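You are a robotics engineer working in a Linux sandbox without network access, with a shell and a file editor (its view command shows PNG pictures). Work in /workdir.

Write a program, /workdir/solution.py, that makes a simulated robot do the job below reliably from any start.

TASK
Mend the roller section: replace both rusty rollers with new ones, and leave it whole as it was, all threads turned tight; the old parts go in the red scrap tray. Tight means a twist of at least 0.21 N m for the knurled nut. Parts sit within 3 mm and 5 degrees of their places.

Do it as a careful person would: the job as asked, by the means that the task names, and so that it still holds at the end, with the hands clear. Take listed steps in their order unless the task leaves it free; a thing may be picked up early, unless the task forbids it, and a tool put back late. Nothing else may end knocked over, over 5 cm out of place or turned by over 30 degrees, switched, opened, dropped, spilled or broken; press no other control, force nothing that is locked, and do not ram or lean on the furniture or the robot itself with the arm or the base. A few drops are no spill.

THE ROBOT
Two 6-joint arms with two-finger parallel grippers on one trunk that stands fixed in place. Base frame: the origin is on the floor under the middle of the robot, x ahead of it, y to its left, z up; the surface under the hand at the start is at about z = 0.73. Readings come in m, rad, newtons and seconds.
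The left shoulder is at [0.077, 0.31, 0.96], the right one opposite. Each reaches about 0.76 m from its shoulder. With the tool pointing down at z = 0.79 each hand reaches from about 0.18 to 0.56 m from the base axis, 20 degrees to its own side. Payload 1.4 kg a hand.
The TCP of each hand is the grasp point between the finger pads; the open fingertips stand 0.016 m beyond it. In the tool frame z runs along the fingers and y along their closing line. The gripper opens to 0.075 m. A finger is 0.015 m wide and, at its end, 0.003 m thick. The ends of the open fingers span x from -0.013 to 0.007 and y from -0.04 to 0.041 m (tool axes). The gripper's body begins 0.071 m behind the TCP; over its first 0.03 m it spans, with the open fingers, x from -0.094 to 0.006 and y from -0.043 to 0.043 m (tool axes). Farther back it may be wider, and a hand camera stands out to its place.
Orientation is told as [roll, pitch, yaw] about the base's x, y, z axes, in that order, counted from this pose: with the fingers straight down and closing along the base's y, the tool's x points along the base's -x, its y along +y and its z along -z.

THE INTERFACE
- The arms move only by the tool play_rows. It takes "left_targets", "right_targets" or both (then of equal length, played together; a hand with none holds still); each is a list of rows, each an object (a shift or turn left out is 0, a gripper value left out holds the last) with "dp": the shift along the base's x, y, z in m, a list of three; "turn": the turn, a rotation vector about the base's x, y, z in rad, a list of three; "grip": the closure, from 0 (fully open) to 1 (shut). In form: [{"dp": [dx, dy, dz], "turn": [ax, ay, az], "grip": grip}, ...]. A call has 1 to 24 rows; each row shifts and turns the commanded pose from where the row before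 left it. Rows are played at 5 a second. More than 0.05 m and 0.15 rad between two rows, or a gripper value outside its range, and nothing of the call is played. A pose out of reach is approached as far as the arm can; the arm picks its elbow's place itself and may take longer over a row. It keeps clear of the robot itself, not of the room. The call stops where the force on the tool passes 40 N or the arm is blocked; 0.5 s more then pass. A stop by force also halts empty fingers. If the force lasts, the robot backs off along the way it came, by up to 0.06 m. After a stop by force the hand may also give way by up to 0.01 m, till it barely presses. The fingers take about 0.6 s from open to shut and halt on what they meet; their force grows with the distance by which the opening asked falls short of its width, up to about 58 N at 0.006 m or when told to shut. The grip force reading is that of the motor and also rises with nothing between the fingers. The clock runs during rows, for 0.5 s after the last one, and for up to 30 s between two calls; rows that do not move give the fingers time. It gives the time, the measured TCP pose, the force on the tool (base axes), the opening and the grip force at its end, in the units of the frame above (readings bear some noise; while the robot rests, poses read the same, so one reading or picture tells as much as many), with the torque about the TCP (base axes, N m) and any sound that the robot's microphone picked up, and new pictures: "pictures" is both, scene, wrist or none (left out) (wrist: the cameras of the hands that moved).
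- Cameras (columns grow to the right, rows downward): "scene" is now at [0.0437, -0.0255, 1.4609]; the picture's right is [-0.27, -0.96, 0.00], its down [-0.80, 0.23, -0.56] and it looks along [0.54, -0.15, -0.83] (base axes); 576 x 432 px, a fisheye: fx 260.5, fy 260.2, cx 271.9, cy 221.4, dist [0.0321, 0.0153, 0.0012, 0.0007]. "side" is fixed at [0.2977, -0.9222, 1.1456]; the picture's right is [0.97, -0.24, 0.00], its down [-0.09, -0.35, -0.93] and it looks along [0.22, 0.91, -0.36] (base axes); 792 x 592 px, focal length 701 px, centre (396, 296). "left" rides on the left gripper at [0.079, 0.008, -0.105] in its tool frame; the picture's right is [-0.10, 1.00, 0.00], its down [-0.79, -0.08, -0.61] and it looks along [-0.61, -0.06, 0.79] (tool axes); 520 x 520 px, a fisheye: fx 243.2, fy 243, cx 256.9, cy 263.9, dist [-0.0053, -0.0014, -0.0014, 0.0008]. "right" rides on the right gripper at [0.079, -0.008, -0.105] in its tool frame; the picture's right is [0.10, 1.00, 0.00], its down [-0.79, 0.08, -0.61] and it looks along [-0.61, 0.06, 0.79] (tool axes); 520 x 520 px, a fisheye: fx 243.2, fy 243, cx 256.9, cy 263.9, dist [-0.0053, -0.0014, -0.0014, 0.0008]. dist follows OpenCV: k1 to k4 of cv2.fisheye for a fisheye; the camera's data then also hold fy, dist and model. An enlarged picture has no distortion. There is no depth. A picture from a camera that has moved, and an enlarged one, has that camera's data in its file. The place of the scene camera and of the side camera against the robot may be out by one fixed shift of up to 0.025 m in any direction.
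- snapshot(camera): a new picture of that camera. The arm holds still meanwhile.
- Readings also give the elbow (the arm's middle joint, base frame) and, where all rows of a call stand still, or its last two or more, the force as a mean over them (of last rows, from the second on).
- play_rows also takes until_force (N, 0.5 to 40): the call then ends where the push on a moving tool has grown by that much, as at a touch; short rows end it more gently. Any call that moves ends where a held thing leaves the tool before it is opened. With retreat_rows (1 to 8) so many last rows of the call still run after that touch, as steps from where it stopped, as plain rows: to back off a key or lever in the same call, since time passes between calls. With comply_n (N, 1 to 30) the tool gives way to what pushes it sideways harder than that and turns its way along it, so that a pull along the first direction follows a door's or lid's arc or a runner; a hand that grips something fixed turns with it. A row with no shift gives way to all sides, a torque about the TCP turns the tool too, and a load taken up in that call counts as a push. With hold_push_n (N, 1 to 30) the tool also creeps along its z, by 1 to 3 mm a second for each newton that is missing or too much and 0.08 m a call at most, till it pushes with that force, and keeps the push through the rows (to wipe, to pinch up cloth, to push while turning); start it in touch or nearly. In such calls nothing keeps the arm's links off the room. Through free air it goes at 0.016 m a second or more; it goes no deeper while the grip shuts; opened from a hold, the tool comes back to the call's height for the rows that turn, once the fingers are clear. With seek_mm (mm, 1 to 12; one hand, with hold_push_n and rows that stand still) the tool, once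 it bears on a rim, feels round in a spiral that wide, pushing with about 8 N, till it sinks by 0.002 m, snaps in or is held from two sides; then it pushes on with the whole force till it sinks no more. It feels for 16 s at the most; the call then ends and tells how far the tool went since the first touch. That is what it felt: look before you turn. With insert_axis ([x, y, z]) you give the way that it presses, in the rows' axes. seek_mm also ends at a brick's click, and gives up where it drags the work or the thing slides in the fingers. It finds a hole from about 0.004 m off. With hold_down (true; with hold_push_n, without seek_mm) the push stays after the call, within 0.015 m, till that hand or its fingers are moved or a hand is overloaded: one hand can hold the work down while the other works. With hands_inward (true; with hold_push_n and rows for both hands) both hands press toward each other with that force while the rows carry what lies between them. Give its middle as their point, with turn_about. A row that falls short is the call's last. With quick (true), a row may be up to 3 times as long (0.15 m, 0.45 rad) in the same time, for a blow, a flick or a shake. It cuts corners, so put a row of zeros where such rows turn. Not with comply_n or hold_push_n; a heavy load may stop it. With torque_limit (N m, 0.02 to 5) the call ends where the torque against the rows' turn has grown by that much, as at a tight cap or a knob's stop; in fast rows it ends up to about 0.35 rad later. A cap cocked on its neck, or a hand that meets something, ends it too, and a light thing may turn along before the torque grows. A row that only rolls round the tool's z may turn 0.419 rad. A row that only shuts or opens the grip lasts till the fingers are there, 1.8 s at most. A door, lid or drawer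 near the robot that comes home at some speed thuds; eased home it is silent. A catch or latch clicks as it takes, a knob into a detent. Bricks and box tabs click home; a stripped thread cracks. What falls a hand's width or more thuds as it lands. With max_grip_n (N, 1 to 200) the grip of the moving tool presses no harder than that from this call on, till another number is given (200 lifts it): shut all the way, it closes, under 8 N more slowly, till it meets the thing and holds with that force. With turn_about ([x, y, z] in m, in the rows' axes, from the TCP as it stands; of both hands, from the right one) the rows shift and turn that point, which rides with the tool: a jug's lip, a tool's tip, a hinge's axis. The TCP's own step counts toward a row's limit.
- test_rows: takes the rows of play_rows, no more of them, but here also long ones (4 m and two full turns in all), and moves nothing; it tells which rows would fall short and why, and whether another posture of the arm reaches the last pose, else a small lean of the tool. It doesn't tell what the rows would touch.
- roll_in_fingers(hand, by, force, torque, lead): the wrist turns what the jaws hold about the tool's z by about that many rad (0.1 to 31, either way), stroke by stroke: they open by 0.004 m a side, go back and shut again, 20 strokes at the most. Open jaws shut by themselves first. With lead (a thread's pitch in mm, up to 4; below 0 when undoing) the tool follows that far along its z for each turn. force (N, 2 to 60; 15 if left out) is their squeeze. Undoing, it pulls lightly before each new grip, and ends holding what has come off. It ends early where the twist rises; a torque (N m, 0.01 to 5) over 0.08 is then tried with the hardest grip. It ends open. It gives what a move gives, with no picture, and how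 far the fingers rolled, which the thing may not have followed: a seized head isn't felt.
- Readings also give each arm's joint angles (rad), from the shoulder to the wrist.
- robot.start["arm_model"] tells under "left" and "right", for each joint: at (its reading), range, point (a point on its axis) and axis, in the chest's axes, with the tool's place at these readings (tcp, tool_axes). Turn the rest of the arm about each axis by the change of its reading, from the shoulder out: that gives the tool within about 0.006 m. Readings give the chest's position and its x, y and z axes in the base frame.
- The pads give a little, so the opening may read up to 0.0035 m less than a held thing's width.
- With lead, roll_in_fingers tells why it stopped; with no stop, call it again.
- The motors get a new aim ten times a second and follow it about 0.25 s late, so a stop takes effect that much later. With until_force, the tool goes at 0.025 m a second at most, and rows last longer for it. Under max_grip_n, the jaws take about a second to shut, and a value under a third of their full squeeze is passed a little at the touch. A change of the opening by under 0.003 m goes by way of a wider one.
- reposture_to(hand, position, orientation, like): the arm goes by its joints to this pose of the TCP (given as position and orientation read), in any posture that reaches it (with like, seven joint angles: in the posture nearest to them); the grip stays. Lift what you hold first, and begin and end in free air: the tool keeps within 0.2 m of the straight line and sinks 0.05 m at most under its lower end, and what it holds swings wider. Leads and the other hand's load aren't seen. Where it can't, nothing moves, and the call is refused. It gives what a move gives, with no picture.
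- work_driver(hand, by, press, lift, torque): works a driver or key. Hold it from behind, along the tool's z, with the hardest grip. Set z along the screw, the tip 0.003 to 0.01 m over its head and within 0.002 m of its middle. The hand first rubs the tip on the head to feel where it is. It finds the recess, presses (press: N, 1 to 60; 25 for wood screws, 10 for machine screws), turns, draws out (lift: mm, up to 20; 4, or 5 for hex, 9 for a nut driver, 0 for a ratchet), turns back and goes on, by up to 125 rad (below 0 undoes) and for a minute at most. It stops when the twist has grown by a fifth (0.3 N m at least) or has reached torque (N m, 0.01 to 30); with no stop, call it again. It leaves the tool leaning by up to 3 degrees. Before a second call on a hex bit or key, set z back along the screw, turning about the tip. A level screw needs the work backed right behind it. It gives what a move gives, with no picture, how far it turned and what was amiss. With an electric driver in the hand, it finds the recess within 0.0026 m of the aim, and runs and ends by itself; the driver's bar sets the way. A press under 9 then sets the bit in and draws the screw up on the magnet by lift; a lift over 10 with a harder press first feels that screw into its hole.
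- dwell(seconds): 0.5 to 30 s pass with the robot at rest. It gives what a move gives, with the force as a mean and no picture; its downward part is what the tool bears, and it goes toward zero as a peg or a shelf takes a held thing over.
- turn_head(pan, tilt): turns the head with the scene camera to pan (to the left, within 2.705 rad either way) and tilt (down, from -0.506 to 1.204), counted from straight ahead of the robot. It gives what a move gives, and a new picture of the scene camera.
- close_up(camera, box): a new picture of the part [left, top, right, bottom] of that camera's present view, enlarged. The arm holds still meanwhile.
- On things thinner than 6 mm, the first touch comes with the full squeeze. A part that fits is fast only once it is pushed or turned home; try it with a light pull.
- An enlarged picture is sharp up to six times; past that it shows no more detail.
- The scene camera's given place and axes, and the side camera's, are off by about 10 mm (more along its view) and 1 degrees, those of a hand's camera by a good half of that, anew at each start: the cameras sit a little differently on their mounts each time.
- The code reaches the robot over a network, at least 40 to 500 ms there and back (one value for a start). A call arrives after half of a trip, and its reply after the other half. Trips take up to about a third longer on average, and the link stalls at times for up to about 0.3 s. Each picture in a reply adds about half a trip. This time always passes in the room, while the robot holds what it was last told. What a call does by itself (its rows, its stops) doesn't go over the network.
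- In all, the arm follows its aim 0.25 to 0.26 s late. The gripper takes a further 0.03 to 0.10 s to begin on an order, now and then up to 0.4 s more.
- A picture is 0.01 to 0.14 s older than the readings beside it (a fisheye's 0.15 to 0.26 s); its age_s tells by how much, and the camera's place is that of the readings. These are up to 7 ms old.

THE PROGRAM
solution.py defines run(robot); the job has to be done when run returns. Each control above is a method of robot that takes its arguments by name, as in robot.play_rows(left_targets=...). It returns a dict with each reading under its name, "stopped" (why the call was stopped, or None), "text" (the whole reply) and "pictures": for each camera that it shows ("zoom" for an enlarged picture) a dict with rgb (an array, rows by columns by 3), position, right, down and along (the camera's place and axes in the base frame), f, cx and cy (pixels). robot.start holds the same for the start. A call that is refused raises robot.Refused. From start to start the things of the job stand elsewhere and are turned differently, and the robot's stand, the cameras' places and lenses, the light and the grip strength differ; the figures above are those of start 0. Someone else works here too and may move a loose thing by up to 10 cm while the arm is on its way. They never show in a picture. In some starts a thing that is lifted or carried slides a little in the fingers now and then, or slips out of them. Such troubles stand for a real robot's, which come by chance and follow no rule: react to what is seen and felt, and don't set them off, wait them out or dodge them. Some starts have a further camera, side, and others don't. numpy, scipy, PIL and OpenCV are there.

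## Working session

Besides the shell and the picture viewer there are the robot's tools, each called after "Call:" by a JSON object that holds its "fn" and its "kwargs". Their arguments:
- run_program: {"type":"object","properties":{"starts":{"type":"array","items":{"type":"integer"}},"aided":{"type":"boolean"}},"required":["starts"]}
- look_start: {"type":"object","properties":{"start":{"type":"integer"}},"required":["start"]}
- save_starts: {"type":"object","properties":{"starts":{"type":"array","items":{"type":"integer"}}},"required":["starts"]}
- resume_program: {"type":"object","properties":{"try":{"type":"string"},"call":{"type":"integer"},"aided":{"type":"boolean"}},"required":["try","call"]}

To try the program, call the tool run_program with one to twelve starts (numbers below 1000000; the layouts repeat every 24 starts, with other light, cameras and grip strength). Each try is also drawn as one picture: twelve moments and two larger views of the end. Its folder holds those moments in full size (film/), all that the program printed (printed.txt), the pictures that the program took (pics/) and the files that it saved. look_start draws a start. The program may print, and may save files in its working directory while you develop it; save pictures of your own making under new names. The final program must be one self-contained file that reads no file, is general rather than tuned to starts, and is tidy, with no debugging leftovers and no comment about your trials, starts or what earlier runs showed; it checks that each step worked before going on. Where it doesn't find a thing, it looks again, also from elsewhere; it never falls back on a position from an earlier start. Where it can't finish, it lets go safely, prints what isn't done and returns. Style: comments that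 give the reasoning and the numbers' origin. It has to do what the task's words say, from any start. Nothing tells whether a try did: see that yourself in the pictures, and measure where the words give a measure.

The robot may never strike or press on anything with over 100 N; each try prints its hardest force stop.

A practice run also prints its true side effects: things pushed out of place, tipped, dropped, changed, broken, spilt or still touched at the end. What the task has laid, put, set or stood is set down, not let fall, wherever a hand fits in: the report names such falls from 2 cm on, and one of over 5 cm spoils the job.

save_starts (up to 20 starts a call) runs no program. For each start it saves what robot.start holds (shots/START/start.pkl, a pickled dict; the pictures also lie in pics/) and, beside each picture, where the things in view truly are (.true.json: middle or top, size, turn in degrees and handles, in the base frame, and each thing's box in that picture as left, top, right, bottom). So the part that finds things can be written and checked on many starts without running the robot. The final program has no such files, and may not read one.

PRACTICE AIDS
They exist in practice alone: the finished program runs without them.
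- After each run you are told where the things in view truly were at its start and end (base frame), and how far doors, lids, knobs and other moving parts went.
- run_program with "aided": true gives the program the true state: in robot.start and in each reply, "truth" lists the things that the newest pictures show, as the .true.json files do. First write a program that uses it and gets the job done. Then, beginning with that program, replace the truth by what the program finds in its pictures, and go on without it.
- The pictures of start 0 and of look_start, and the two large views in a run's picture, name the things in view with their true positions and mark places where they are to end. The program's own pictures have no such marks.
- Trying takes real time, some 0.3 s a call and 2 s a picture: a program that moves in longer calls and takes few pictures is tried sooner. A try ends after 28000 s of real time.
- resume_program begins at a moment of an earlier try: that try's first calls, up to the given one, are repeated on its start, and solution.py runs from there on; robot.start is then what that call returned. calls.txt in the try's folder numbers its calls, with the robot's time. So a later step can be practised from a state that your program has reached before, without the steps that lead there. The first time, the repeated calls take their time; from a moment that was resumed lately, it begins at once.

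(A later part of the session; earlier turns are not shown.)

View /workdir/tmp/sheet.png

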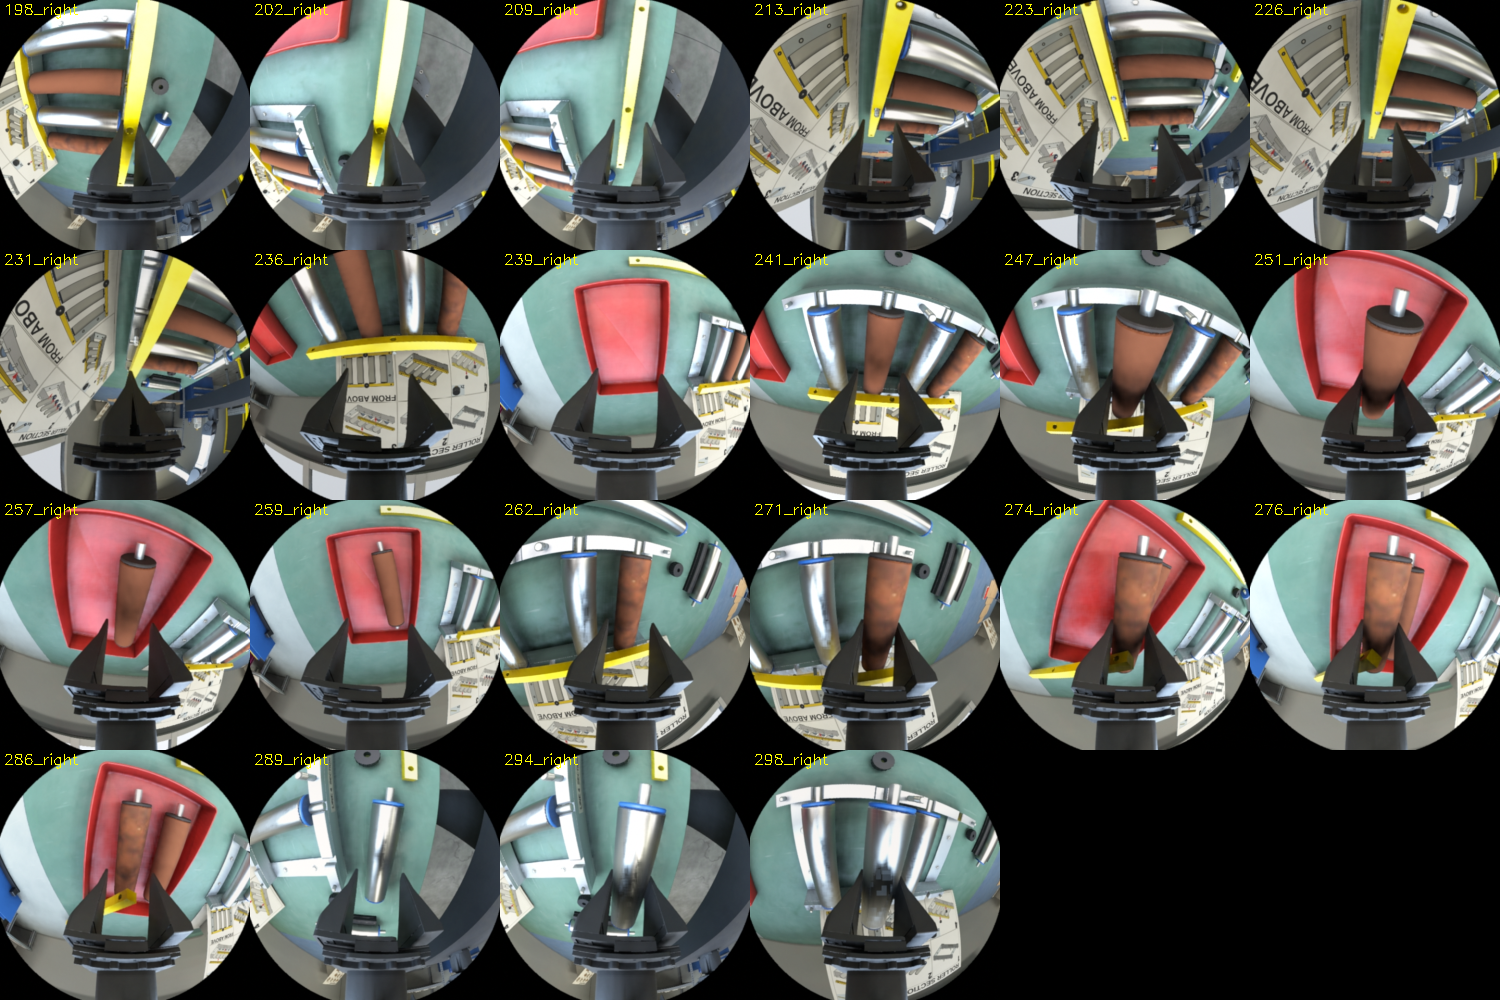

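```bash
cd /workdir && python3 - <<'E'
import cv2,numpy as np
fs=['231_right','236_right','247_right','262_right','271_right','274_right','276_right','286_right']
ims=[]
for f in fs:
    im=cv2.resize(cv2.imread(f'runs/039_start349/pics/{f}.png'),(420,420),interpolation=cv2.INTER_AREA); cv2.putText(im,f,(3,14),0,0.5,(0,255,255),1); ims.append(im)
cv2.imwrite('tmp/sheet.png',np.vstack([np.hstack(ims[i:i+4]) for i in (0,4)]))
E
ls runs/039_start349/film; cat src/p60_job.py | sed -n 95,420p
```

```text
00_0s.png
01_50s.png
02_120s.png
03_174s.png
04_258s.png
05_414s.png
06_574s.png
07_908s.png
08_1015s.png
09_1219s.png
10_1506s.png
11_1762s.png
                  for tilt, cost in ((0, 0), (15, 1), (45, 3), (57, 4), (105, 4), (112, 7), (180, 7))]}
STAGES = FIND, UNSCREW, OPEN, SCRAP, FIT, CLOSE, TIGHTEN, CLEAR = (
    "finding the parts", "taking the nuts off", "taking the bars off", "putting the rusty rollers in the tray",
    "fitting the new rollers", "putting the bars back", "screwing the nuts tight", "clearing the hands")


class Job(Bench):
    """The moves of the repair. Each step starts from what is known, so that it can be begun again at any point."""

    def attempt(self, step, *args):
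        """Does a step, with new tries after setbacks. A fit or a plan that has no solution counts as one."""
        for arm in self.arms:
            arm.aim, arm.shunned = None, []
        for self.setbacks in range(12):
            try:
                if self.setbacks:
                    self.recover()
                return step(*args)
            except (Setback, self.robot.Refused, ValueError) as setback:
                reason = str(setback)
        raise GiveUp(reason)

    def recover(self):
        """Brings the working hand into free air, with its load if it still has it."""
        for arm in self.out:
            aim, arm.aim = arm.aim, None
            if aim is not None:
                arm.shunned.append(aim)
            arm.rest()
            start = arm.tool[:3, 3]
            at_work = aim is not None and np.linalg.norm(start - aim[:3, 3]) < 0.045
            if arm.held and arm.width < arm.held.kind.grip.size / 2:
                self.write_off(arm)
            if arm.held and at_work:
                above = raised(aim, arm.held.kind.grip.lift)
                with contextlib.suppress(Setback):
                    arm.glide(above, 0.03, free=False)
                arm.rest()
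                if arm.tool[2, 3] < min(start[2] + 0.01, above[2, 3] - 0.025):
                    # What keeps the load from rising also bears it.
                    self.write_off(arm)
            arm.squeeze = FULL_SQUEEZE
            if arm.held:
                arm.set_width(0.0)
            elif arm.reply[arm.name + "_gripper_force"] > 5:
                arm.set_width(min(arm.width + 0.018, FULL_OPENING))
            if at_work and not arm.held:
                arm.glide(aim @ BACK, 0.04, free=False)
            if arm.tool[2, 3] < TABLE_Z + 0.12:
                above = lifted(arm, arm.q, 0.05)
                arm.follow(route(arm, above, arm.width, []) + arm.run_up(above))

    def write_off(self, arm):
        """The hand no longer carries its load, which has to be looked for."""
        arm.held.lost = True
        arm.carry(None)

    @property
    def stuck(self):
        """After every third setback, a thing still in the hand is put on the mat, to be taken with another hold."""
        return self.setbacks % 3 == 0 < self.setbacks

    def holder(self, thing):
        return next((arm for arm in self.arms if arm.held is thing), None)

    def reach(self, arm, thing, T):
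        """Puts the open fingers around a thing at the tool pose T, which follows the thing if that is a little off.
        False if something has been moved by more, so that the way has to be planned anew."""
        grip, before, arm.aim = thing.kind.grip, thing.T, T
        self.go(arm, T @ BACK, grip.opening)
        view = self.look(arm)
        changed = self.changes(view, T[:3, 3], thing)
        if not thing.seated or thing.kind is NUT:
            self.locate(view, thing)
        if changed or miss(before, thing.T, grip.span) > 0.006:
            return False
        T = thing.T @ inv(before) @ T
        if binds(thing, T):
            # The twist grows with the hold's depth, so the fingertips stop just above the bar's middle.
            lowest = apply(T, [(x, 0, FINGER[0, 0]) for x in FINGER[0, 1:3]])[:, 2].min()
            T = T @ pose(Z * (thing.T[2, 3] + 0.001 - lowest) / T[2, 2])
        arm.settle(T @ BACK, 0.004, 0.03)
        thing.handled = True
        arm.glide(T, 0.04)
        if miss(arm.tool, T, 0.03) < 0.013:
            arm.settle(T, 0.002, 0.03)
        if miss(arm.tool, T, 0.03) > 0.005:
            raise Setback(f"the fingers did not get around the {thing.kind.name}")
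        return True

    def seize(self, arm, thing):
        """Grips a thing and lifts it clear; one that sticks is let be."""
        grip, start, was, binding = thing.kind.grip, arm.tool, (thing.T, thing.seated), binds(thing, arm.tool)
        # A hard squeeze would force the hand's lean on a bar that can't follow it, and a light one lets it slip.
        arm.press(36 if binding else FULL_SQUEEZE)
        if not grip.fits(arm.width - 0.003 * binding):
            thing.lost = not thing.seated
            raise Setback(f"the fingers did not close on the {thing.kind.name}")
        arm.carry(thing)
        thing.seated, above = False, raised(arm.tool, grip.lift)
        if binding:
            work_loose(arm)
        arm.glide(above, 0.03, free=False)
        arm.rest()
        if thing.T[2, 3] - was[0][2, 3] < 0.35 * grip.lift:
            arm.glide(start, 0.03, free=False)
            self.let_go(arm)
            thing.T, thing.seated = was
            raise Setback(f"the {thing.kind.name} sticks")
        if binding:
            arm.press(FULL_SQUEEZE)
        shape = thing.solids
        if thing.kind is BAR:
            # A bar is 2 mm higher than wide, and the pads give by less than 1 mm on it.
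            thing.solids = BAR_ON_SIDE if arm.width > grip.size + 0.0007 else BAR.solids
        self.check_grasp(arm)
        if thing.solids is BAR_ON_SIDE is not shape:
            raise Setback("the bar lies on its side")

    def in_section(self, thing, T):
        return clearance(T[None], thing.kind.grip.balls, [self.frame])[0] < 0.004

    def on_mat(self, thing):
        return thing.T[2, 3] < TABLE_Z + thing.kind.rest + 0.008

    def lower(self, arm, goals, costs):
        """Sets the held thing down at the best of some poses. False if none is in reach, and None if something
        there has been moved. A place where it doesn't go down is kept free from then on."""
        thing, grip = arm.held, arm.held.kind.grip
        # Fingertips that only just touch the table do no harm, so the poses are tried 3 mm higher.
        cost = strain(arm, raised(goals, 0.003) @ inv(arm.grasp), grip, self.bodies(thing), costs)
        if not np.isfinite(cost.min()):
            return False
        goal = goals[cost.argmin()]
        above, arm.aim = raised(goal, grip.lift), goal @ inv(arm.grasp)
        self.go(arm, above @ inv(arm.grasp))
        if self.changes(self.check_grasp(arm), goal[:3, 3], thing):
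            return None
        seat = None
        if self.in_section(thing, goal):
            seat, goal = feel_in(arm, goal)
        else:
            arm.settle(above @ inv(arm.grasp), 0.003, grip.span)
        arm.glide(raised(goal, -0.002) @ inv(arm.grasp), 0.025, free=False, rest=1)
        arm.glide(raised(goal, -0.002) @ inv(arm.grasp), 0.025, free=False, push=3.0)
        arm.rest()
        off = thing.T[:3, 3] - goal[:3, 3]
        if seat is not None and grip is BAR_GRIP and off[2] > 0.004 and np.hypot(*off[:2]) < 0.006:
            self.jiggle(arm, raised(goal, 0.007) @ inv(arm.grasp))
        elif off[2] > 0.005:
            self.reserved[object()] = thing.at(goal)
            raise Setback(f"the {thing.kind.name} did not go down into its place")
        elif seat is not None and grip is ROLLER_GRIP:
            centre_axle(arm, seat)
        return True

    def jiggle(self, arm, T):
        """Loosens the fingers from a bar that is on its stud but has caught on the pins, and nudges it to and fro
        around the tool pose T. So it stands upright and slides over them by its own weight."""
        bar, middle = arm.held, arm.cal.angles(T)
        arm.cal.load = 0.0
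        arm.set_width(BAR_GRIP.size + 0.006)
        # A nudge is 8 mm, or less where that would take a big swing of an outstretched arm.
        nudge = arm.cal.angles(T @ pose(0.001 * Y)) - middle
        nudge *= min(8, 0.1 / np.abs(nudge).max())
        for side in (0, 1, -1, 1, -1, 0):
            arm.follow(list(np.linspace(arm.posture, middle + side * nudge, 4)[1:]), 1, free=False)
        bar.T = bar.home
        arm.carry(bar)

    def let_go(self, arm):
        """Opens the fingers from a thing that has been set down, and draws them back."""
        thing, arm.squeeze = arm.held, FULL_SQUEEZE
        if thing.solids is BAR_ON_SIDE and thing.T[2, 2] < 0.7:
            tip_off(arm)
            thing.solids = BAR.solids
        else:
            arm.carry(None)
            arm.set_width(thing.kind.grip.opening)
        if thing.kind is not NUT:
            thing.T = squared(thing.T, unit(np.cross(Z, thing.T[:3, 0])))
        arm.glide(arm.tool @ BACK, 0.06)

    def places(self, thing, step=0.015, turn=15):
        """Free places on the mat for a thing; near ones are the cheaper."""
        kept_free = [body for owner, body in self.reserved.items() if owner is not thing]
        poses, costs = spots(thing, self.mat, self.bodies(thing) + kept_free, step, turn)
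        if not len(poses):
            raise Setback(f"there is no room on the mat for the {thing.kind.name}")
        costs += 5 * np.linalg.norm(poses[:, :3, 3] - thing.T[:3, 3], axis=1)
        costs += 20 * np.maximum(0, np.min([np.linalg.norm(poses[:, :2, 3] - arm.chain.base[:2], axis=1)
                                            for arm in self.arms], 0) - 0.45)
        costs += 0.5 * (1 - poses[:, :3, 0] @ thing.T[:3, 0])
        kept = np.argsort(costs)[:300]
        return poses[kept], costs[kept]

    def rake(self, thing):
        """Draws a thing that lies too close to something over the mat with shut fingertips."""
        cost, arm, start, end = raking(self.arms, thing, self.mat, self.bodies(thing))
        if np.isfinite(cost):
            self.go(arm, start @ BACK, 0.0)
            self.look(arm)
            arm.settle(start @ BACK, 0.003, 0.03)
            arm.glide(start, 0.04)
            thing.lost = True
            for T in (start, end):
                arm.glide(T, 0.025, free=False, push=8.0)
            arm.glide(raised(arm.tool, 0.05), 0.05, free=False)

    def plan(self, thing, goals, costs):
        """The arm and the tool pose to take a thing with, and where that arm is to put it: at the goals if one arm
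        can do it all, else at a stop from which either can take it on."""
        grip = TIPPED_NUT_GRIP if thing.kind is NUT and thing.tipped else thing.kind.grip
        obstacles = self.bodies(thing)
        thing.T = raised(thing.T, max(0, rest_height(thing.kind, thing.T, self.beneath(thing)) - thing.T[2, 3]))
        options = []
        for arm in self.arms:
            cost, tools = best_holds(arm, grip, thing.T[None], [0], goals, obstacles)
            cost += costs + (arm not in self.out)
            options.append((cost.min(), arm, tools[cost.argmin()], goals, costs))
        # A way that strains the arm badly is worse than a second pick, which counts as 6.
        if min(option[0] for option in options) > 12:
            stops, onward = self.places(thing, 0.04, 30)
            empty = self.empty_seats(thing) if grip is ROLLER_GRIP else []
            stops, onward = np.array([*stops, *empty]), np.r_[onward, np.zeros(len(empty))]
            onward += 6 + np.min([best_holds(arm, grip, goals, costs, stops, obstacles)[0] for arm in self.arms], 0)
            for arm in self.arms:
                cost, tools = best_holds(arm, grip, thing.T[None], [0], stops, obstacles)
                options.append(((cost + onward).min(), arm, tools[(cost + onward).argmin()], stops, onward))
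        best = min(options, key=lambda option: option[0])
        if not np.isfinite(best[0]):
            if self.on_mat(thing) and clearance(thing.T[None], grip.balls, self.bodies(thing, ROOM))[0] < 0.03:
                self.rake(thing)
            # The last view may also have misled, so the thing is looked for anew.
            thing.lost = not thing.seated
            raise Setback(f"no way was found to move the {thing.kind.name}")
        return best[1:]

    def move(self, thing, choose_goals, done):
        """Takes a thing toward the poses that `choose_goals` gives with their costs, until it is seen to be `done`."""
        grip, stuck = thing.kind.grip, self.stuck and self.holder(thing)
        for _ in range(10):
            self.search(thing)
            arm = self.holder(thing)
            if arm is None and done(thing):
                return
            stops, costs = goals, _ = choose_goals(thing)
            if arm is None:
                arm, T, stops, costs = self.plan(thing, goals, costs)
                if not self.reach(arm, thing, T):
                    continue
                self.seize(arm, thing)
            down = (arm is not stuck) and self.lower(arm, *variants(grip, stops, costs))
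            stuck = None
            if down is False:
                down = self.lower(arm, *variants(grip, *self.places(thing, 0.03, 30)))
            if down is False:
                raise Setback(f"the {thing.kind.name} can't be set down as it is held")
            if down:
                self.let_go(arm)
                self.locate(self.look(arm), thing)
        raise Setback(f"the {thing.kind.name} did not get to its place")

    def reserve(self, bars):
        """Keeps places free for both bars, lest the first one or a nut is parked where it leaves no room."""
        options = []
        for bar in bars:
            poses, costs = self.places(bar)
            others = self.bodies(bar, *self.all_of(NUT))
            costs += np.min([best_holds(arm, BAR_GRIP, bar.T[None], [0], poses, others)[0] for arm in self.arms], 0)
            options.append((poses, np.minimum(costs, 99)))
        (firsts, first_costs), (seconds, second_costs) = options
        gaps = np.array([clearance(seconds, BAR_GRIP.balls, [bars[0].at(T)], 0.06) for T in firsts])
        total = first_costs[:, None] + second_costs + np.where(gaps > 0.02, (0.025 / gaps.clip(0.02)) ** 2, 99)
        i, j = np.unravel_index(total.argmin(), total.shape)
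        self.reserved = {bars[0]: bars[0].at(firsts[i]), bars[1]: bars[1].at(seconds[j])}

    def park(self, thing):
        """Lays a part on the mat, clear of the section."""
        self.move(thing, self.places, lambda thing: self.on_mat(thing) and not self.in_section(thing, thing.T))
        self.reserved.pop(thing, None)

    def scrap(self, roller):
        """Lays an old roller in the tray, after a close look at where that is."""
        tray, olds = self.all_of(TRAY)[0], self.all_of(OLD_ROLLER)

        def inside(thing):
            """Both ends of the axle are under the rim and, as nearly as pictures tell, within the walls."""
            return np.all(np.abs(apply(inv(tray.T) @ thing.T, (-0.1 * X, 0.1 * X))) < (0.13, 0.08, 0.04))

        def goals(thing):
            poses, costs = tray_places(self.arms, tray, self.bodies(thing), not any(map(inside, olds)))
            if not len(poses):
                raise Setback("there is no room in the tray")
            return poses, costs

        if self.holder(roller) is None:
            self.search(tray)
            self.locate(self.look_at(tray.T[:3, 3], self.varied((0.0, 0.6, -0.6))[0]), tray)
        self.move(roller, goals, inside)

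    def stand_up(self, part):
        """Turns a bar or nut that has tipped over back up, at a place from which it can be taken on."""
        turns, turn_costs = (np.array(column) for column in zip(*RIGHTING[part.kind]))

        def goals(thing):
            poses, costs = (each[:100] for each in self.places(thing, 0.04, 30))
            costs += np.min([best_holds(arm, thing.kind.grip, thing.home[None], [0], poses, self.bodies(thing))[0]
                             for arm in self.arms], 0)
            # A nut has so many holds and turns that only some places can be weighed before it is in the hand.
            kept = np.argsort(costs)[:50:12 if thing.kind is NUT and not self.holder(thing) else 1]
            futile = (thing.kind is NUT) & (tilt_of(turns) > tilt_of(thing.T) - 0.5)
            return (poses[kept, None] @ turns).reshape(-1, 4, 4), (costs[kept, None] + turn_costs + 30 * futile).ravel()

        self.move(part, goals, lambda thing: not thing.tipped)

    def centre(self, roller):
        """Measures where a roller sits along its axle, and takes hold of it again if it is near an end of its play."""
        arm, T = self.plan(roller, roller.home[None], np.zeros(1))[:2]
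        self.go(arm, T @ BACK, ROLLER_GRIP.opening)
        for limit in (0.0017, 0.0017, 0.002, 0.0023):
            off = self.end_float(self.look(arm), roller)
            if abs(off) < limit:
                break
            if self.reach(arm, roller, T):
                arm.press(FULL_SQUEEZE)
```

View /workdir/tmp/sheet.png

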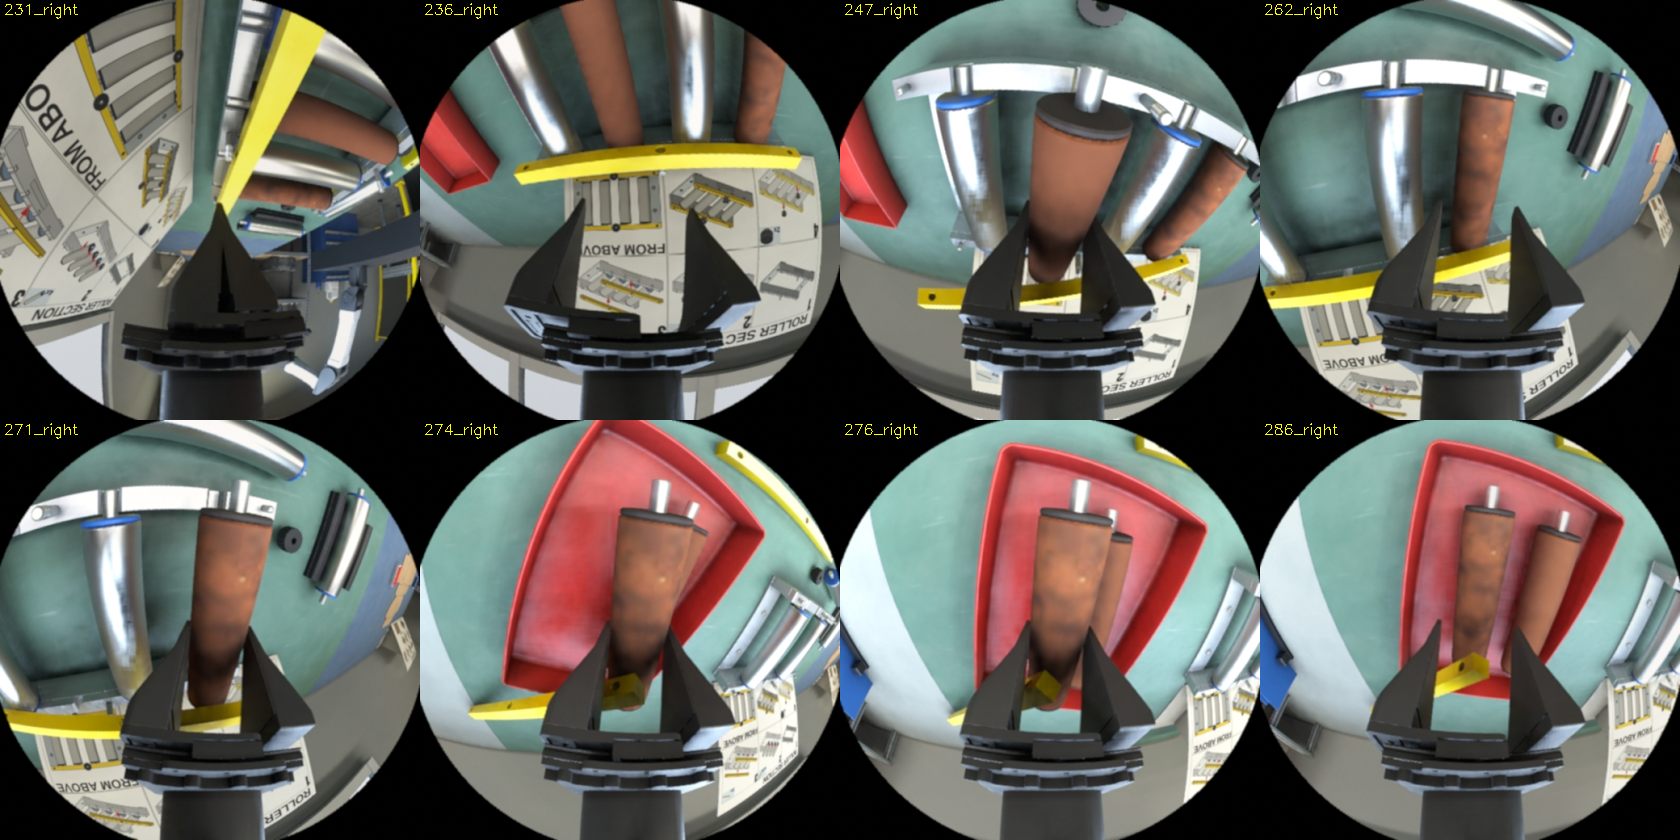

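```bash
cd /workdir && cat src/p58_bench.py; sed -n 420,520p src/p60_job.py
```

```text
# ---- Keeping track of the table ----

class GiveUp(Exception):
    """A step can't be done."""


class Bench:
    """What is known of the things on the table, and the looking that keeps it true."""

    # The square of the table that the arms can reach.
    MIDDLE, HALF = np.array([0.45, 0.08]), 0.7

    def __init__(self, robot):
        self.robot = robot
        self.arms = [Arm(robot, name) for name in ("right", "left")]
        self.out = list(self.arms)
        self.fixtures, self.things, self.spares, self.reserved = [ROOM], [], [], {}
        self.frame, self.mat = None, None
        self.scene_fix = np.eye(4)
        self.setbacks = 0

    def bodies(self, *without):
        return [b for b in self.fixtures + [t for t in self.things if not t.lost] if b not in without]

    def all_of(self, kind):
        return [t for t in self.things if t.kind is kind]

    def varied(self, choices):
        """The choices in an order that changes with each setback, so that a new try looks from elsewhere."""
        return np.roll(choices, -self.setbacks)

    def travel(self, arm, q, width=None):
        run_up = arm.run_up(q)
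        arm.follow(route(arm, run_up[0], max(arm.width, width or 0), self.bodies(arm.held)) + run_up[1:], width=width)

    def stow(self, arm):
        """Swings an arm out to its own side, where it is clear of the other one and of the scene camera's view."""
        if arm in self.out:
            yaw = np.sign(arm.chain.base[1]) * np.radians(75)
            place = arm.chain.base + rot(Z * yaw) @ (0.33, 0, 0.08)
            self.travel(arm, arm.cal.angles(pose(place, tool_axes(yaw, 0.26))))
            self.out.remove(arm)

    def go(self, arm, T, width=None):
        """Takes a tool to a pose over the table; only one arm is there at a time."""
        for other in self.arms:
            if other is not arm:
                self.stow(other)
        self.out = [arm]
        self.travel(arm, arm.cal.angles(T), width)

    def enlarged(self, whole, points):
        pixels = whole.project(points)
        corners = np.clip([pixels.min(0), pixels.max(0)], 0, np.array(whole.rgb.shape[1::-1]) - 1).astype(int)
        view = View(self.robot.close_up(camera="scene", box=corners.ravel().tolist())["pictures"]["zoom"])
        view.T = self.scene_fix @ view.T
        return view

    def scene(self):
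        """The whole table from the head, and enlarged views of its right, middle and left."""
        for arm in self.arms:
            self.stow(arm)
        whole = View(self.robot.turn_head(pan=float(self.varied((0.1, -0.1, 0.3))[0]), tilt=1.0)["pictures"]["scene"])
        whole.T = self.scene_fix @ whole.T
        return [whole] + [self.enlarged(whole, [(x, y, TABLE_Z) for x in (0.15, 0.45, 0.8) for y in ys])
                          for ys in ((-0.65, -0.15), (-0.25, 0.3), (0.2, 0.8))]

    def find_section(self, views):
        """Finds the section by its yellow bars. That it stands level on the table also corrects the scene camera."""
        score, F = TopView(views, TABLE_Z + 0.06, self.MIDDLE, self.HALF).matches(FRAME_PATTERN, HALF_TURN, 1)[0]
        F[2, 3] = TABLE_Z
        if F[:2, 0] @ F[:2, 3] < 0:
            F = F @ turned(Z * np.pi)
        view = self.enlarged(views[0], apply(F, [(u, v, 0.03) for u in (-0.16, 0.16) for v in (-0.22, 0.22)]))
        fixed = [Body(frame_solids(), F)] + [Thing(BAR, F @ seat, True) for seat in BAR_SEATS]
        motion, share, _ = fit(view, fixed, [], F[:3, 3], spread((0.012, 0.012, 0.015), (1, 1, 2)))
        F = motion @ F
        rust = [colour_share(view, Thing(OLD_ROLLER, F @ seat), []) for seat in ROLLER_SEATS]
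        # The rusty rollers are the two that show the most rust, and even the lesser must clearly show it.
        if score < 0.35 or share < 0.4 or sorted(rust)[2] < 0.3:
            raise Setback("the roller section was not found")
        parts = [Thing(OLD_ROLLER if r >= sorted(rust)[2] else NEW_ROLLER, F @ seat, True)
                 for r, seat in zip(rust, ROLLER_SEATS)]
        parts += [Thing(kind, F @ seat, True) for kind, seats in ((BAR, BAR_SEATS), (NUT, NUT_SEATS)) for seat in seats]
        frame = Body(frame_solids(), F)
        motion = fit(view, [frame, *parts], [], F[:3, 3], spread(0.005, 1), np.zeros(6))[0]
        F = motion @ F
        level = moved(np.eye(4), np.r_[0, 0, 0, np.cross(F[:3, 2], Z)], view.T[:3, 3])
        level = raised(level, TABLE_Z - apply(level, F[:3, 3])[2])
        for body in (frame, *parts):
            body.home = body.T = level @ motion @ body.T
        for each in views:
            each.T = level @ each.T
        self.scene_fix, self.frame = level @ self.scene_fix, frame
        self.fixtures, self.things = [ROOM, frame], parts

    def survey(self):
        """Finds the section, the mat and the loose things from the head."""
        views = self.scene()
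        self.find_section(views)
        self.mat = Mat(views, self.MIDDLE, self.HALF, self.frame.T[:3, 3])
        # The leaflet stands behind the section and faces the robot; it is only an obstacle.
        top = TopView(views, TABLE_Z, apply(self.frame.T, (0.18, 0, 0)), 0.4, self.bodies(ROOM))
        score, T = top.matches(LEAFLET_PATTERN, heading(self.frame.T[:3, 0]) + np.radians(np.arange(-24, 25, 3)), 1)[0]
        if score > 0.3:
            self.fixtures.append(Body(leaflet_solids(), T))
        loose = [Thing(kind, self.frame.T, lost=True) for kind in (TRAY, CRADLE, NEW_ROLLER, NEW_ROLLER)]
        self.things += loose
        self.spares = loose[2:]
        # Spares cover a part of their cradle and are raised by it, so these get a second look.
        for thing in loose + loose[1:]:
            self.spot(thing, views, self.MIDDLE, self.HALF)
        self.mat.survey(self.bodies(ROOM))

    def others(self, thing):
        """What may hide a thing in a picture."""
        return self.bodies(thing, ROOM) + [arm.body() for arm in self.out]

    def hidden(self, view, thing):
        return len(showing(view, thing, self.others(thing))) < 25

    def empty_seats(self, thing):
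        """The places in the section that such a thing fits and that no other one fills."""
        seats = {NUT_GRIP: NUT_SEATS, BAR_GRIP: BAR_SEATS, ROLLER_GRIP: ROLLER_SEATS}.get(thing.kind.grip, [])
        taken = [t.T[:3, 3] for t in self.things if t.kind.grip is thing.kind.grip and t is not thing and not t.lost]
        return [T for T in (self.frame.T @ seat for seat in seats)
                if all(np.linalg.norm(place - T[:3, 3]) > 0.02 for place in taken)]

    def beneath(self, thing):
        """What a thing may lie in; a nut would not show in the black cradle."""
        return [t for t in self.things if t.kind.bed and t is not thing and not t.lost
                and (t.kind, thing.kind) != (CRADLE, NUT)]

    def hunt(self, thing, views, centre, half):
        """The pose in which these views show a thing in a square of the table, or None, and its share of edges."""
        beneath = self.beneath(thing)
        known = [body for body in self.others(thing) if body not in beneath]
        T, share = hunt(views, thing, known, beneath, centre, half, self.mat)
        # A thing that looks the same both ways round has most likely turned the lesser way.
        if T is not None and thing.kind is not NUT and T[:3, 0] @ thing.T[:3, 0] < 0:
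            T = T @ turned(Z * np.pi)
        return T, share

    def spot(self, thing, views, centre, half):
        """Hunts for a thing in these views; True if it was found."""
        T = self.hunt(thing, views, centre, half)[0]
        if T is not None:
            thing.T, thing.lost = T, False
        return T is not None

    def seated_sighting(self, view, thing):
        """A part's pose and share of edges if the view shows it in one of its seats, or above that on the stud or
        the pins; else None and 0. A bar's edges look much alike from the front, so it has to fit clearly better
        on the pins than on the rail to count as caught there."""
        ways = {NUT: [(0.003, ON_STUD, 0)], BAR: [(0, ON_RAIL, 0.12), (PIN_TOP - RAIL_TOP, None, 0)]}
        best = None, 0.0
        for seat in self.empty_seats(thing):
            for height, doubt, favour in ways.get(thing.kind, [(0, None, 0)]):
                T, share = refine(view, Thing(thing.kind, raised(seat, height)), self.others(thing), doubt)
                near = np.all(np.abs(T[:3, 3] - seat[:3, 3]) < (0.004, 0.004, 0.013))
                if near and share + favour > max(best[1], 0.6):
                    best = T, share + favour
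        return best

    def spot_seated(self, thing, view):
        T = self.seated_sighting(view, thing)[0]
        if T is not None:
            thing.T, thing.lost, thing.seated = T, False, thing.kind is NUT
        return T is not None

    def look(self, arm, mount=False):
        """A picture from a hand. The section, where it shows, corrects the arm's calibration."""
        view = arm.look()
        if mount and not arm.learn_mount(view):
            raise Setback("the fingers were not seen")
        section = [self.frame] + [t for t in self.things if t.seated]
        view.placed = arm.learn_pose(view, section, self.bodies(ROOM, *section))
        return view

    def look_at(self, point, swing, arm=None, mount=False):
        """Takes a hand to where its camera sees a point, and looks."""
        arm = arm or self.nearest_arm(point)
        T = vantage(arm, point, swing, self.bodies())
        if T is None:
            raise Setback("there is no place to look from")
        self.go(arm, T, FULL_OPENING)
        return self.look(arm, mount)

    def calibrate(self, arm):
        """Views of the section from three sides tell the arm's errors apart, and may show what it hid before."""
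        arm.cal = Calibration(arm.chain, arm.cal.mount)
        for i, swing in enumerate(self.varied((0.0, 0.9, -0.9))):
            view = self.look_at(self.frame.T[:3, 3], swing, arm, i == 0)
            if not view.placed:
                raise Setback(f"the {arm.name} hand's camera did not find the section")
            for thing in self.things:
                if thing.lost and thing.kind is not CRADLE and i > 0:
                    self.spot(thing, [view], self.frame.T[:3, 3], 0.35)

    def nearest_arm(self, point):
        return min(self.arms, key=lambda arm: np.linalg.norm(point - arm.chain.base))

    def sighting(self, view, thing):
        """A thing's pose in a hand's view, or None, and the share of its edges found there. A loose thing may
        have been moved by a hand's width."""
        T, share = refine(view, thing, self.others(thing), ON_STUD if thing.seated and thing.kind is NUT else None)
        best = T if share else None, share
        if thing.kind is BAR and not thing.seated and np.linalg.norm(thing.T[:3, 3] - thing.home[:3, 3]) < 0.03:
            best = max(best, self.seated_sighting(view, thing), key=lambda option: option[1])
        if best[1] < 0.7 and not thing.seated:
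            other = self.hunt(thing, [view], thing.T[:3, 3], 0.28)
            if other[0] is not None and other[1] >= 1.1 * best[1]:
                best = other
        return best

    def locate(self, view, thing):
        """Corrects a thing's pose by a view, which has to show it unless something stands in front of it."""
        T = thing.T if self.hidden(view, thing) else self.sighting(view, thing)[0]
        if T is None:
            thing.lost, thing.seated = True, False
            raise Setback(f"the {thing.kind.name} is not where it was")
        thing.T = T

    def end_float(self, view, roller):
        """How far a roller in its slots is off along its axle. A view shows only one of its ends well, which misleads
        by a millimetre; its neighbours, which were never out of their places, tell which way."""
        def shifts(rollers):
            fits = [(t, *refine(view, Thing(t.kind, t.home), self.others(t), IN_SLOTS)) for t in rollers]
            return [apply(inv(t.home), T[:3, 3])[0] for t, T, share in fits if share > 0.45]

        own = shifts([roller])
        if not own:
            return apply(inv(roller.home), roller.T[:3, 3])[0]
        beside = [t for t in self.all_of(NEW_ROLLER) if not t.handled and apart(roller.home, t) < 0.08]
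        return own[0] - np.mean(shifts(beside) or 0)

    def changes(self, view, point, but):
        """Whether the view shows that one of the loose things around a point has been moved, which is noted.
        Things that are half hidden or seen at under 25 degrees are too easily mistaken, and are left as they are."""
        changed = False
        for thing in self.things:
            sight = thing.T[:3, 3] - view.T[:3, 3]
            if thing is but or thing.seated or thing.lost or np.linalg.norm(thing.T[:3, 3] - point) > 0.25:
                continue
            if unit(sight)[2] < -0.42 and len(showing(view, thing, self.others(thing))) > 120:
                T, share = self.sighting(view, thing)
                # A fit is the less exact the farther off the thing is, and the cradle's edges are faint.
                doubt = 0.004 + 0.05 * np.linalg.norm(sight) + 0.005 * (thing.kind is CRADLE)
                if share > 0.65 and apart(T, thing) > doubt and np.linalg.norm(T[:3, 3] - thing.T[:3, 3]) < 0.14:
                    thing.T, changed = T, True
        return changed

    def search(self, thing):
        """Looks for a thing if it is lost: around its last place, from the head, then all over the mat."""
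        def found_near(point, swing):
            view = self.look_at(point, swing)
            self.changes(view, point, thing)
            return self.spot_seated(thing, view) or self.spot(thing, [view], point, 0.35)

        if not thing.lost or any(found_near(thing.T[:3, 3], swing) for swing in self.varied((0.0, 0.8, -0.8))):
            return
        if self.spot(thing, self.scene(), self.MIDDLE, self.HALF):
            return
        places = [apply(self.frame.T, (u, v, 0)) for v in (-0.4, -0.15, 0.15, 0.4) for u in (-0.15, 0.1)]
        if not any(found_near(place, 0.0) for place in places):
            raise GiveUp(f"a {thing.kind.name} could not be found")

    def check_grasp(self, arm):
        """Measures how the held thing sits in the fingers, and returns the view. The fingers keep it centred and
        square between them; it has slid only if a wider search fits clearly better than its last place does."""
        thing, view = arm.held, self.look(arm)
        tool, others = arm.tool, self.others(thing)
        thing.T = squared(thing.T, tool[:3, 1])
        thing.T = pose(-tool[:3, 1] * apply(inv(tool), thing.T[:3, 3])[1]) @ thing.T
        best = np.eye(4), 0.0
        for scale, first, margin in ((0.5, np.zeros(6), 0), (1, None, 0.06), (2.5, None, 0.12)):
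            root = scale * spread(*thing.kind.grip.slide, tool) + spread(0.0006, 0.4, tool)
            root[:3] += np.cross(root[3:].T, thing.T[:3, 3] - tool[:3, 3]).T
            motion, share, _ = fit(view, [thing], others, thing.T[:3, 3], root, first)
            if share - margin > best[1]:
                best = motion, share - margin
            if best[1] > 0.8:
                break
        # After three tries the grip's width has to do as proof, or the thing could never be set down.
        if best[1] >= 0.35:
            thing.T = best[0] @ thing.T
        elif self.setbacks < 3 and not self.hidden(view, thing):
            raise Setback(f"the {thing.kind.name} does not show in the fingers as it should")
        arm.carry(thing)
        return view
                arm.press(FULL_SQUEEZE)
                roller.T = roller.home @ pose(off * X)
                arm.carry(roller)
                centre_axle(arm, roller.home)
                self.let_go(arm)

    def seat(self, part):
        """Puts a part in its place in the section and makes sure that it sits there."""
        if part.tipped:
            self.stand_up(part)
        self.move(part, lambda thing: (thing.home[None], np.zeros(1)), lambda thing: misfit(thing) < 1)
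        if part.kind is not BAR:
            self.centre(part)
        part.seated = True
        if part.kind is BAR:
            part.T = part.home

    def wrench(self, nut):
        """The arm, hold and headings that suit a nut's stud best."""
        options = [(*turning(arm, nut.home[:3, 3], self.bodies(nut)), arm) for arm in self.arms]
        _, grasp, window, arm = max(options, key=lambda option: option[0] + (option[3] in self.out))
        if grasp is None:
            raise GiveUp("a nut is out of reach")
        return Wrench(arm, nut, grasp, window)

    def wrench_on(self, nut):
        """A hand around a nut that is on its stud."""
        wrench = self.wrench(nut)
        if not self.reach(wrench.arm, nut, wrench.nut_at(wrench.middle, wrench.turns) @ wrench.grasp):
            raise Setback("the nut is not as it was")
        wrench.gauge()
        return wrench

    def take_off(self, nut):
        """Unscrews a nut and lays it on the mat."""
        self.search(nut)
        if nut.seated:
            wrench = self.wrench_on(nut)
            wrench.undo()
            self.check_grasp(wrench.arm)
        self.park(nut)

    def fetch(self, nut, wrench):
        """Takes a nut with the hold that is to turn it. One that lies where that hold doesn't fit, or is held in
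        another way, is first laid in the open."""
        def holds(poses):
            return strain(wrench.arm, poses[:, None] @ NUT_GRIP.alike @ wrench.grasp, NUT_GRIP, self.bodies(nut))

        def goals(thing):
            poses, costs = self.places(thing, 0.03)
            return poses, costs + holds(poses).min(1)

        if nut.tipped:
            self.stand_up(nut)
        self.move(nut, goals, lambda thing: thing.tipped or np.isfinite(holds(thing.T[None]).min()))
        nut.T = nut.T @ NUT_GRIP.alike[holds(nut.T[None]).argmin()]
        if nut.tipped or not self.reach(wrench.arm, nut, nut.T @ wrench.grasp):
            raise Setback("the nut has been moved")
        self.seize(wrench.arm, nut)

    def put_on(self, nut):
        """Brings a nut to its stud and starts it on the thread."""
        wrench = self.wrench(nut)
        arm = wrench.arm
        if arm.held is not nut or self.stuck or np.linalg.norm(arm.grasp[:3, 2] - wrench.grasp[2, :3]) > 0.15:
            self.fetch(nut, wrench)
        starts = np.array([wrench.nut_at(a, THREAD_TURNS) for a in np.linspace(wrench.middle, wrench.last, 4)])
        if not self.lower(arm, starts, 0.1 * np.arange(4)):
            raise Setback("the nut can't be brought over its stud")
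        self.check_grasp(arm)
        off = nut.T[:3, 3] - starts[0, :3, 3]
        if off[2] > 0.003 or abs(off @ arm.tool[:3, 1]) > 0.003:
            raise Setback("the nut did not slip over its stud")
        arm.carry(None)
        # The stud now holds the nut, so where that is felt to be is surer than any picture.
        nut.seated, wrench.turns, wrench.centre[:2] = True, THREAD_TURNS, nut.T[:2, 3]
        return wrench

    def screw_on(self, nut):
        """Screws a nut tight, and looks whether it is down on its bar, since a crossed thread also feels tight."""
        self.search(nut)
        wrench = self.wrench_on(nut) if nut.seated else self.put_on(nut)
        wrench.do_up()
        wrench.swing(wrench.middle)
        wrench.arm.glide(wrench.arm.tool @ BACK, 0.06)
        self.locate(self.look(wrench.arm), nut)
        if misfit(nut) > 0.8:
            self.wrench_on(nut).undo()
            raise Setback("the nut jammed above its seat")

    def put_down(self, arm):
        """Lowers the hand until its load stands on something, and lets go."""
        while arm.held:
            before = arm.tool
            with contextlib.suppress(Setback):
                arm.glide(raised(before, -0.012), 0.025, free=False)
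            if before[2, 3] - arm.tool[2, 3] < 0.004:
                self.let_go(arm)

    def abandon(self):
        """Sets down what a hand still holds, on the mat or else right under it, and takes the hands away."""
```

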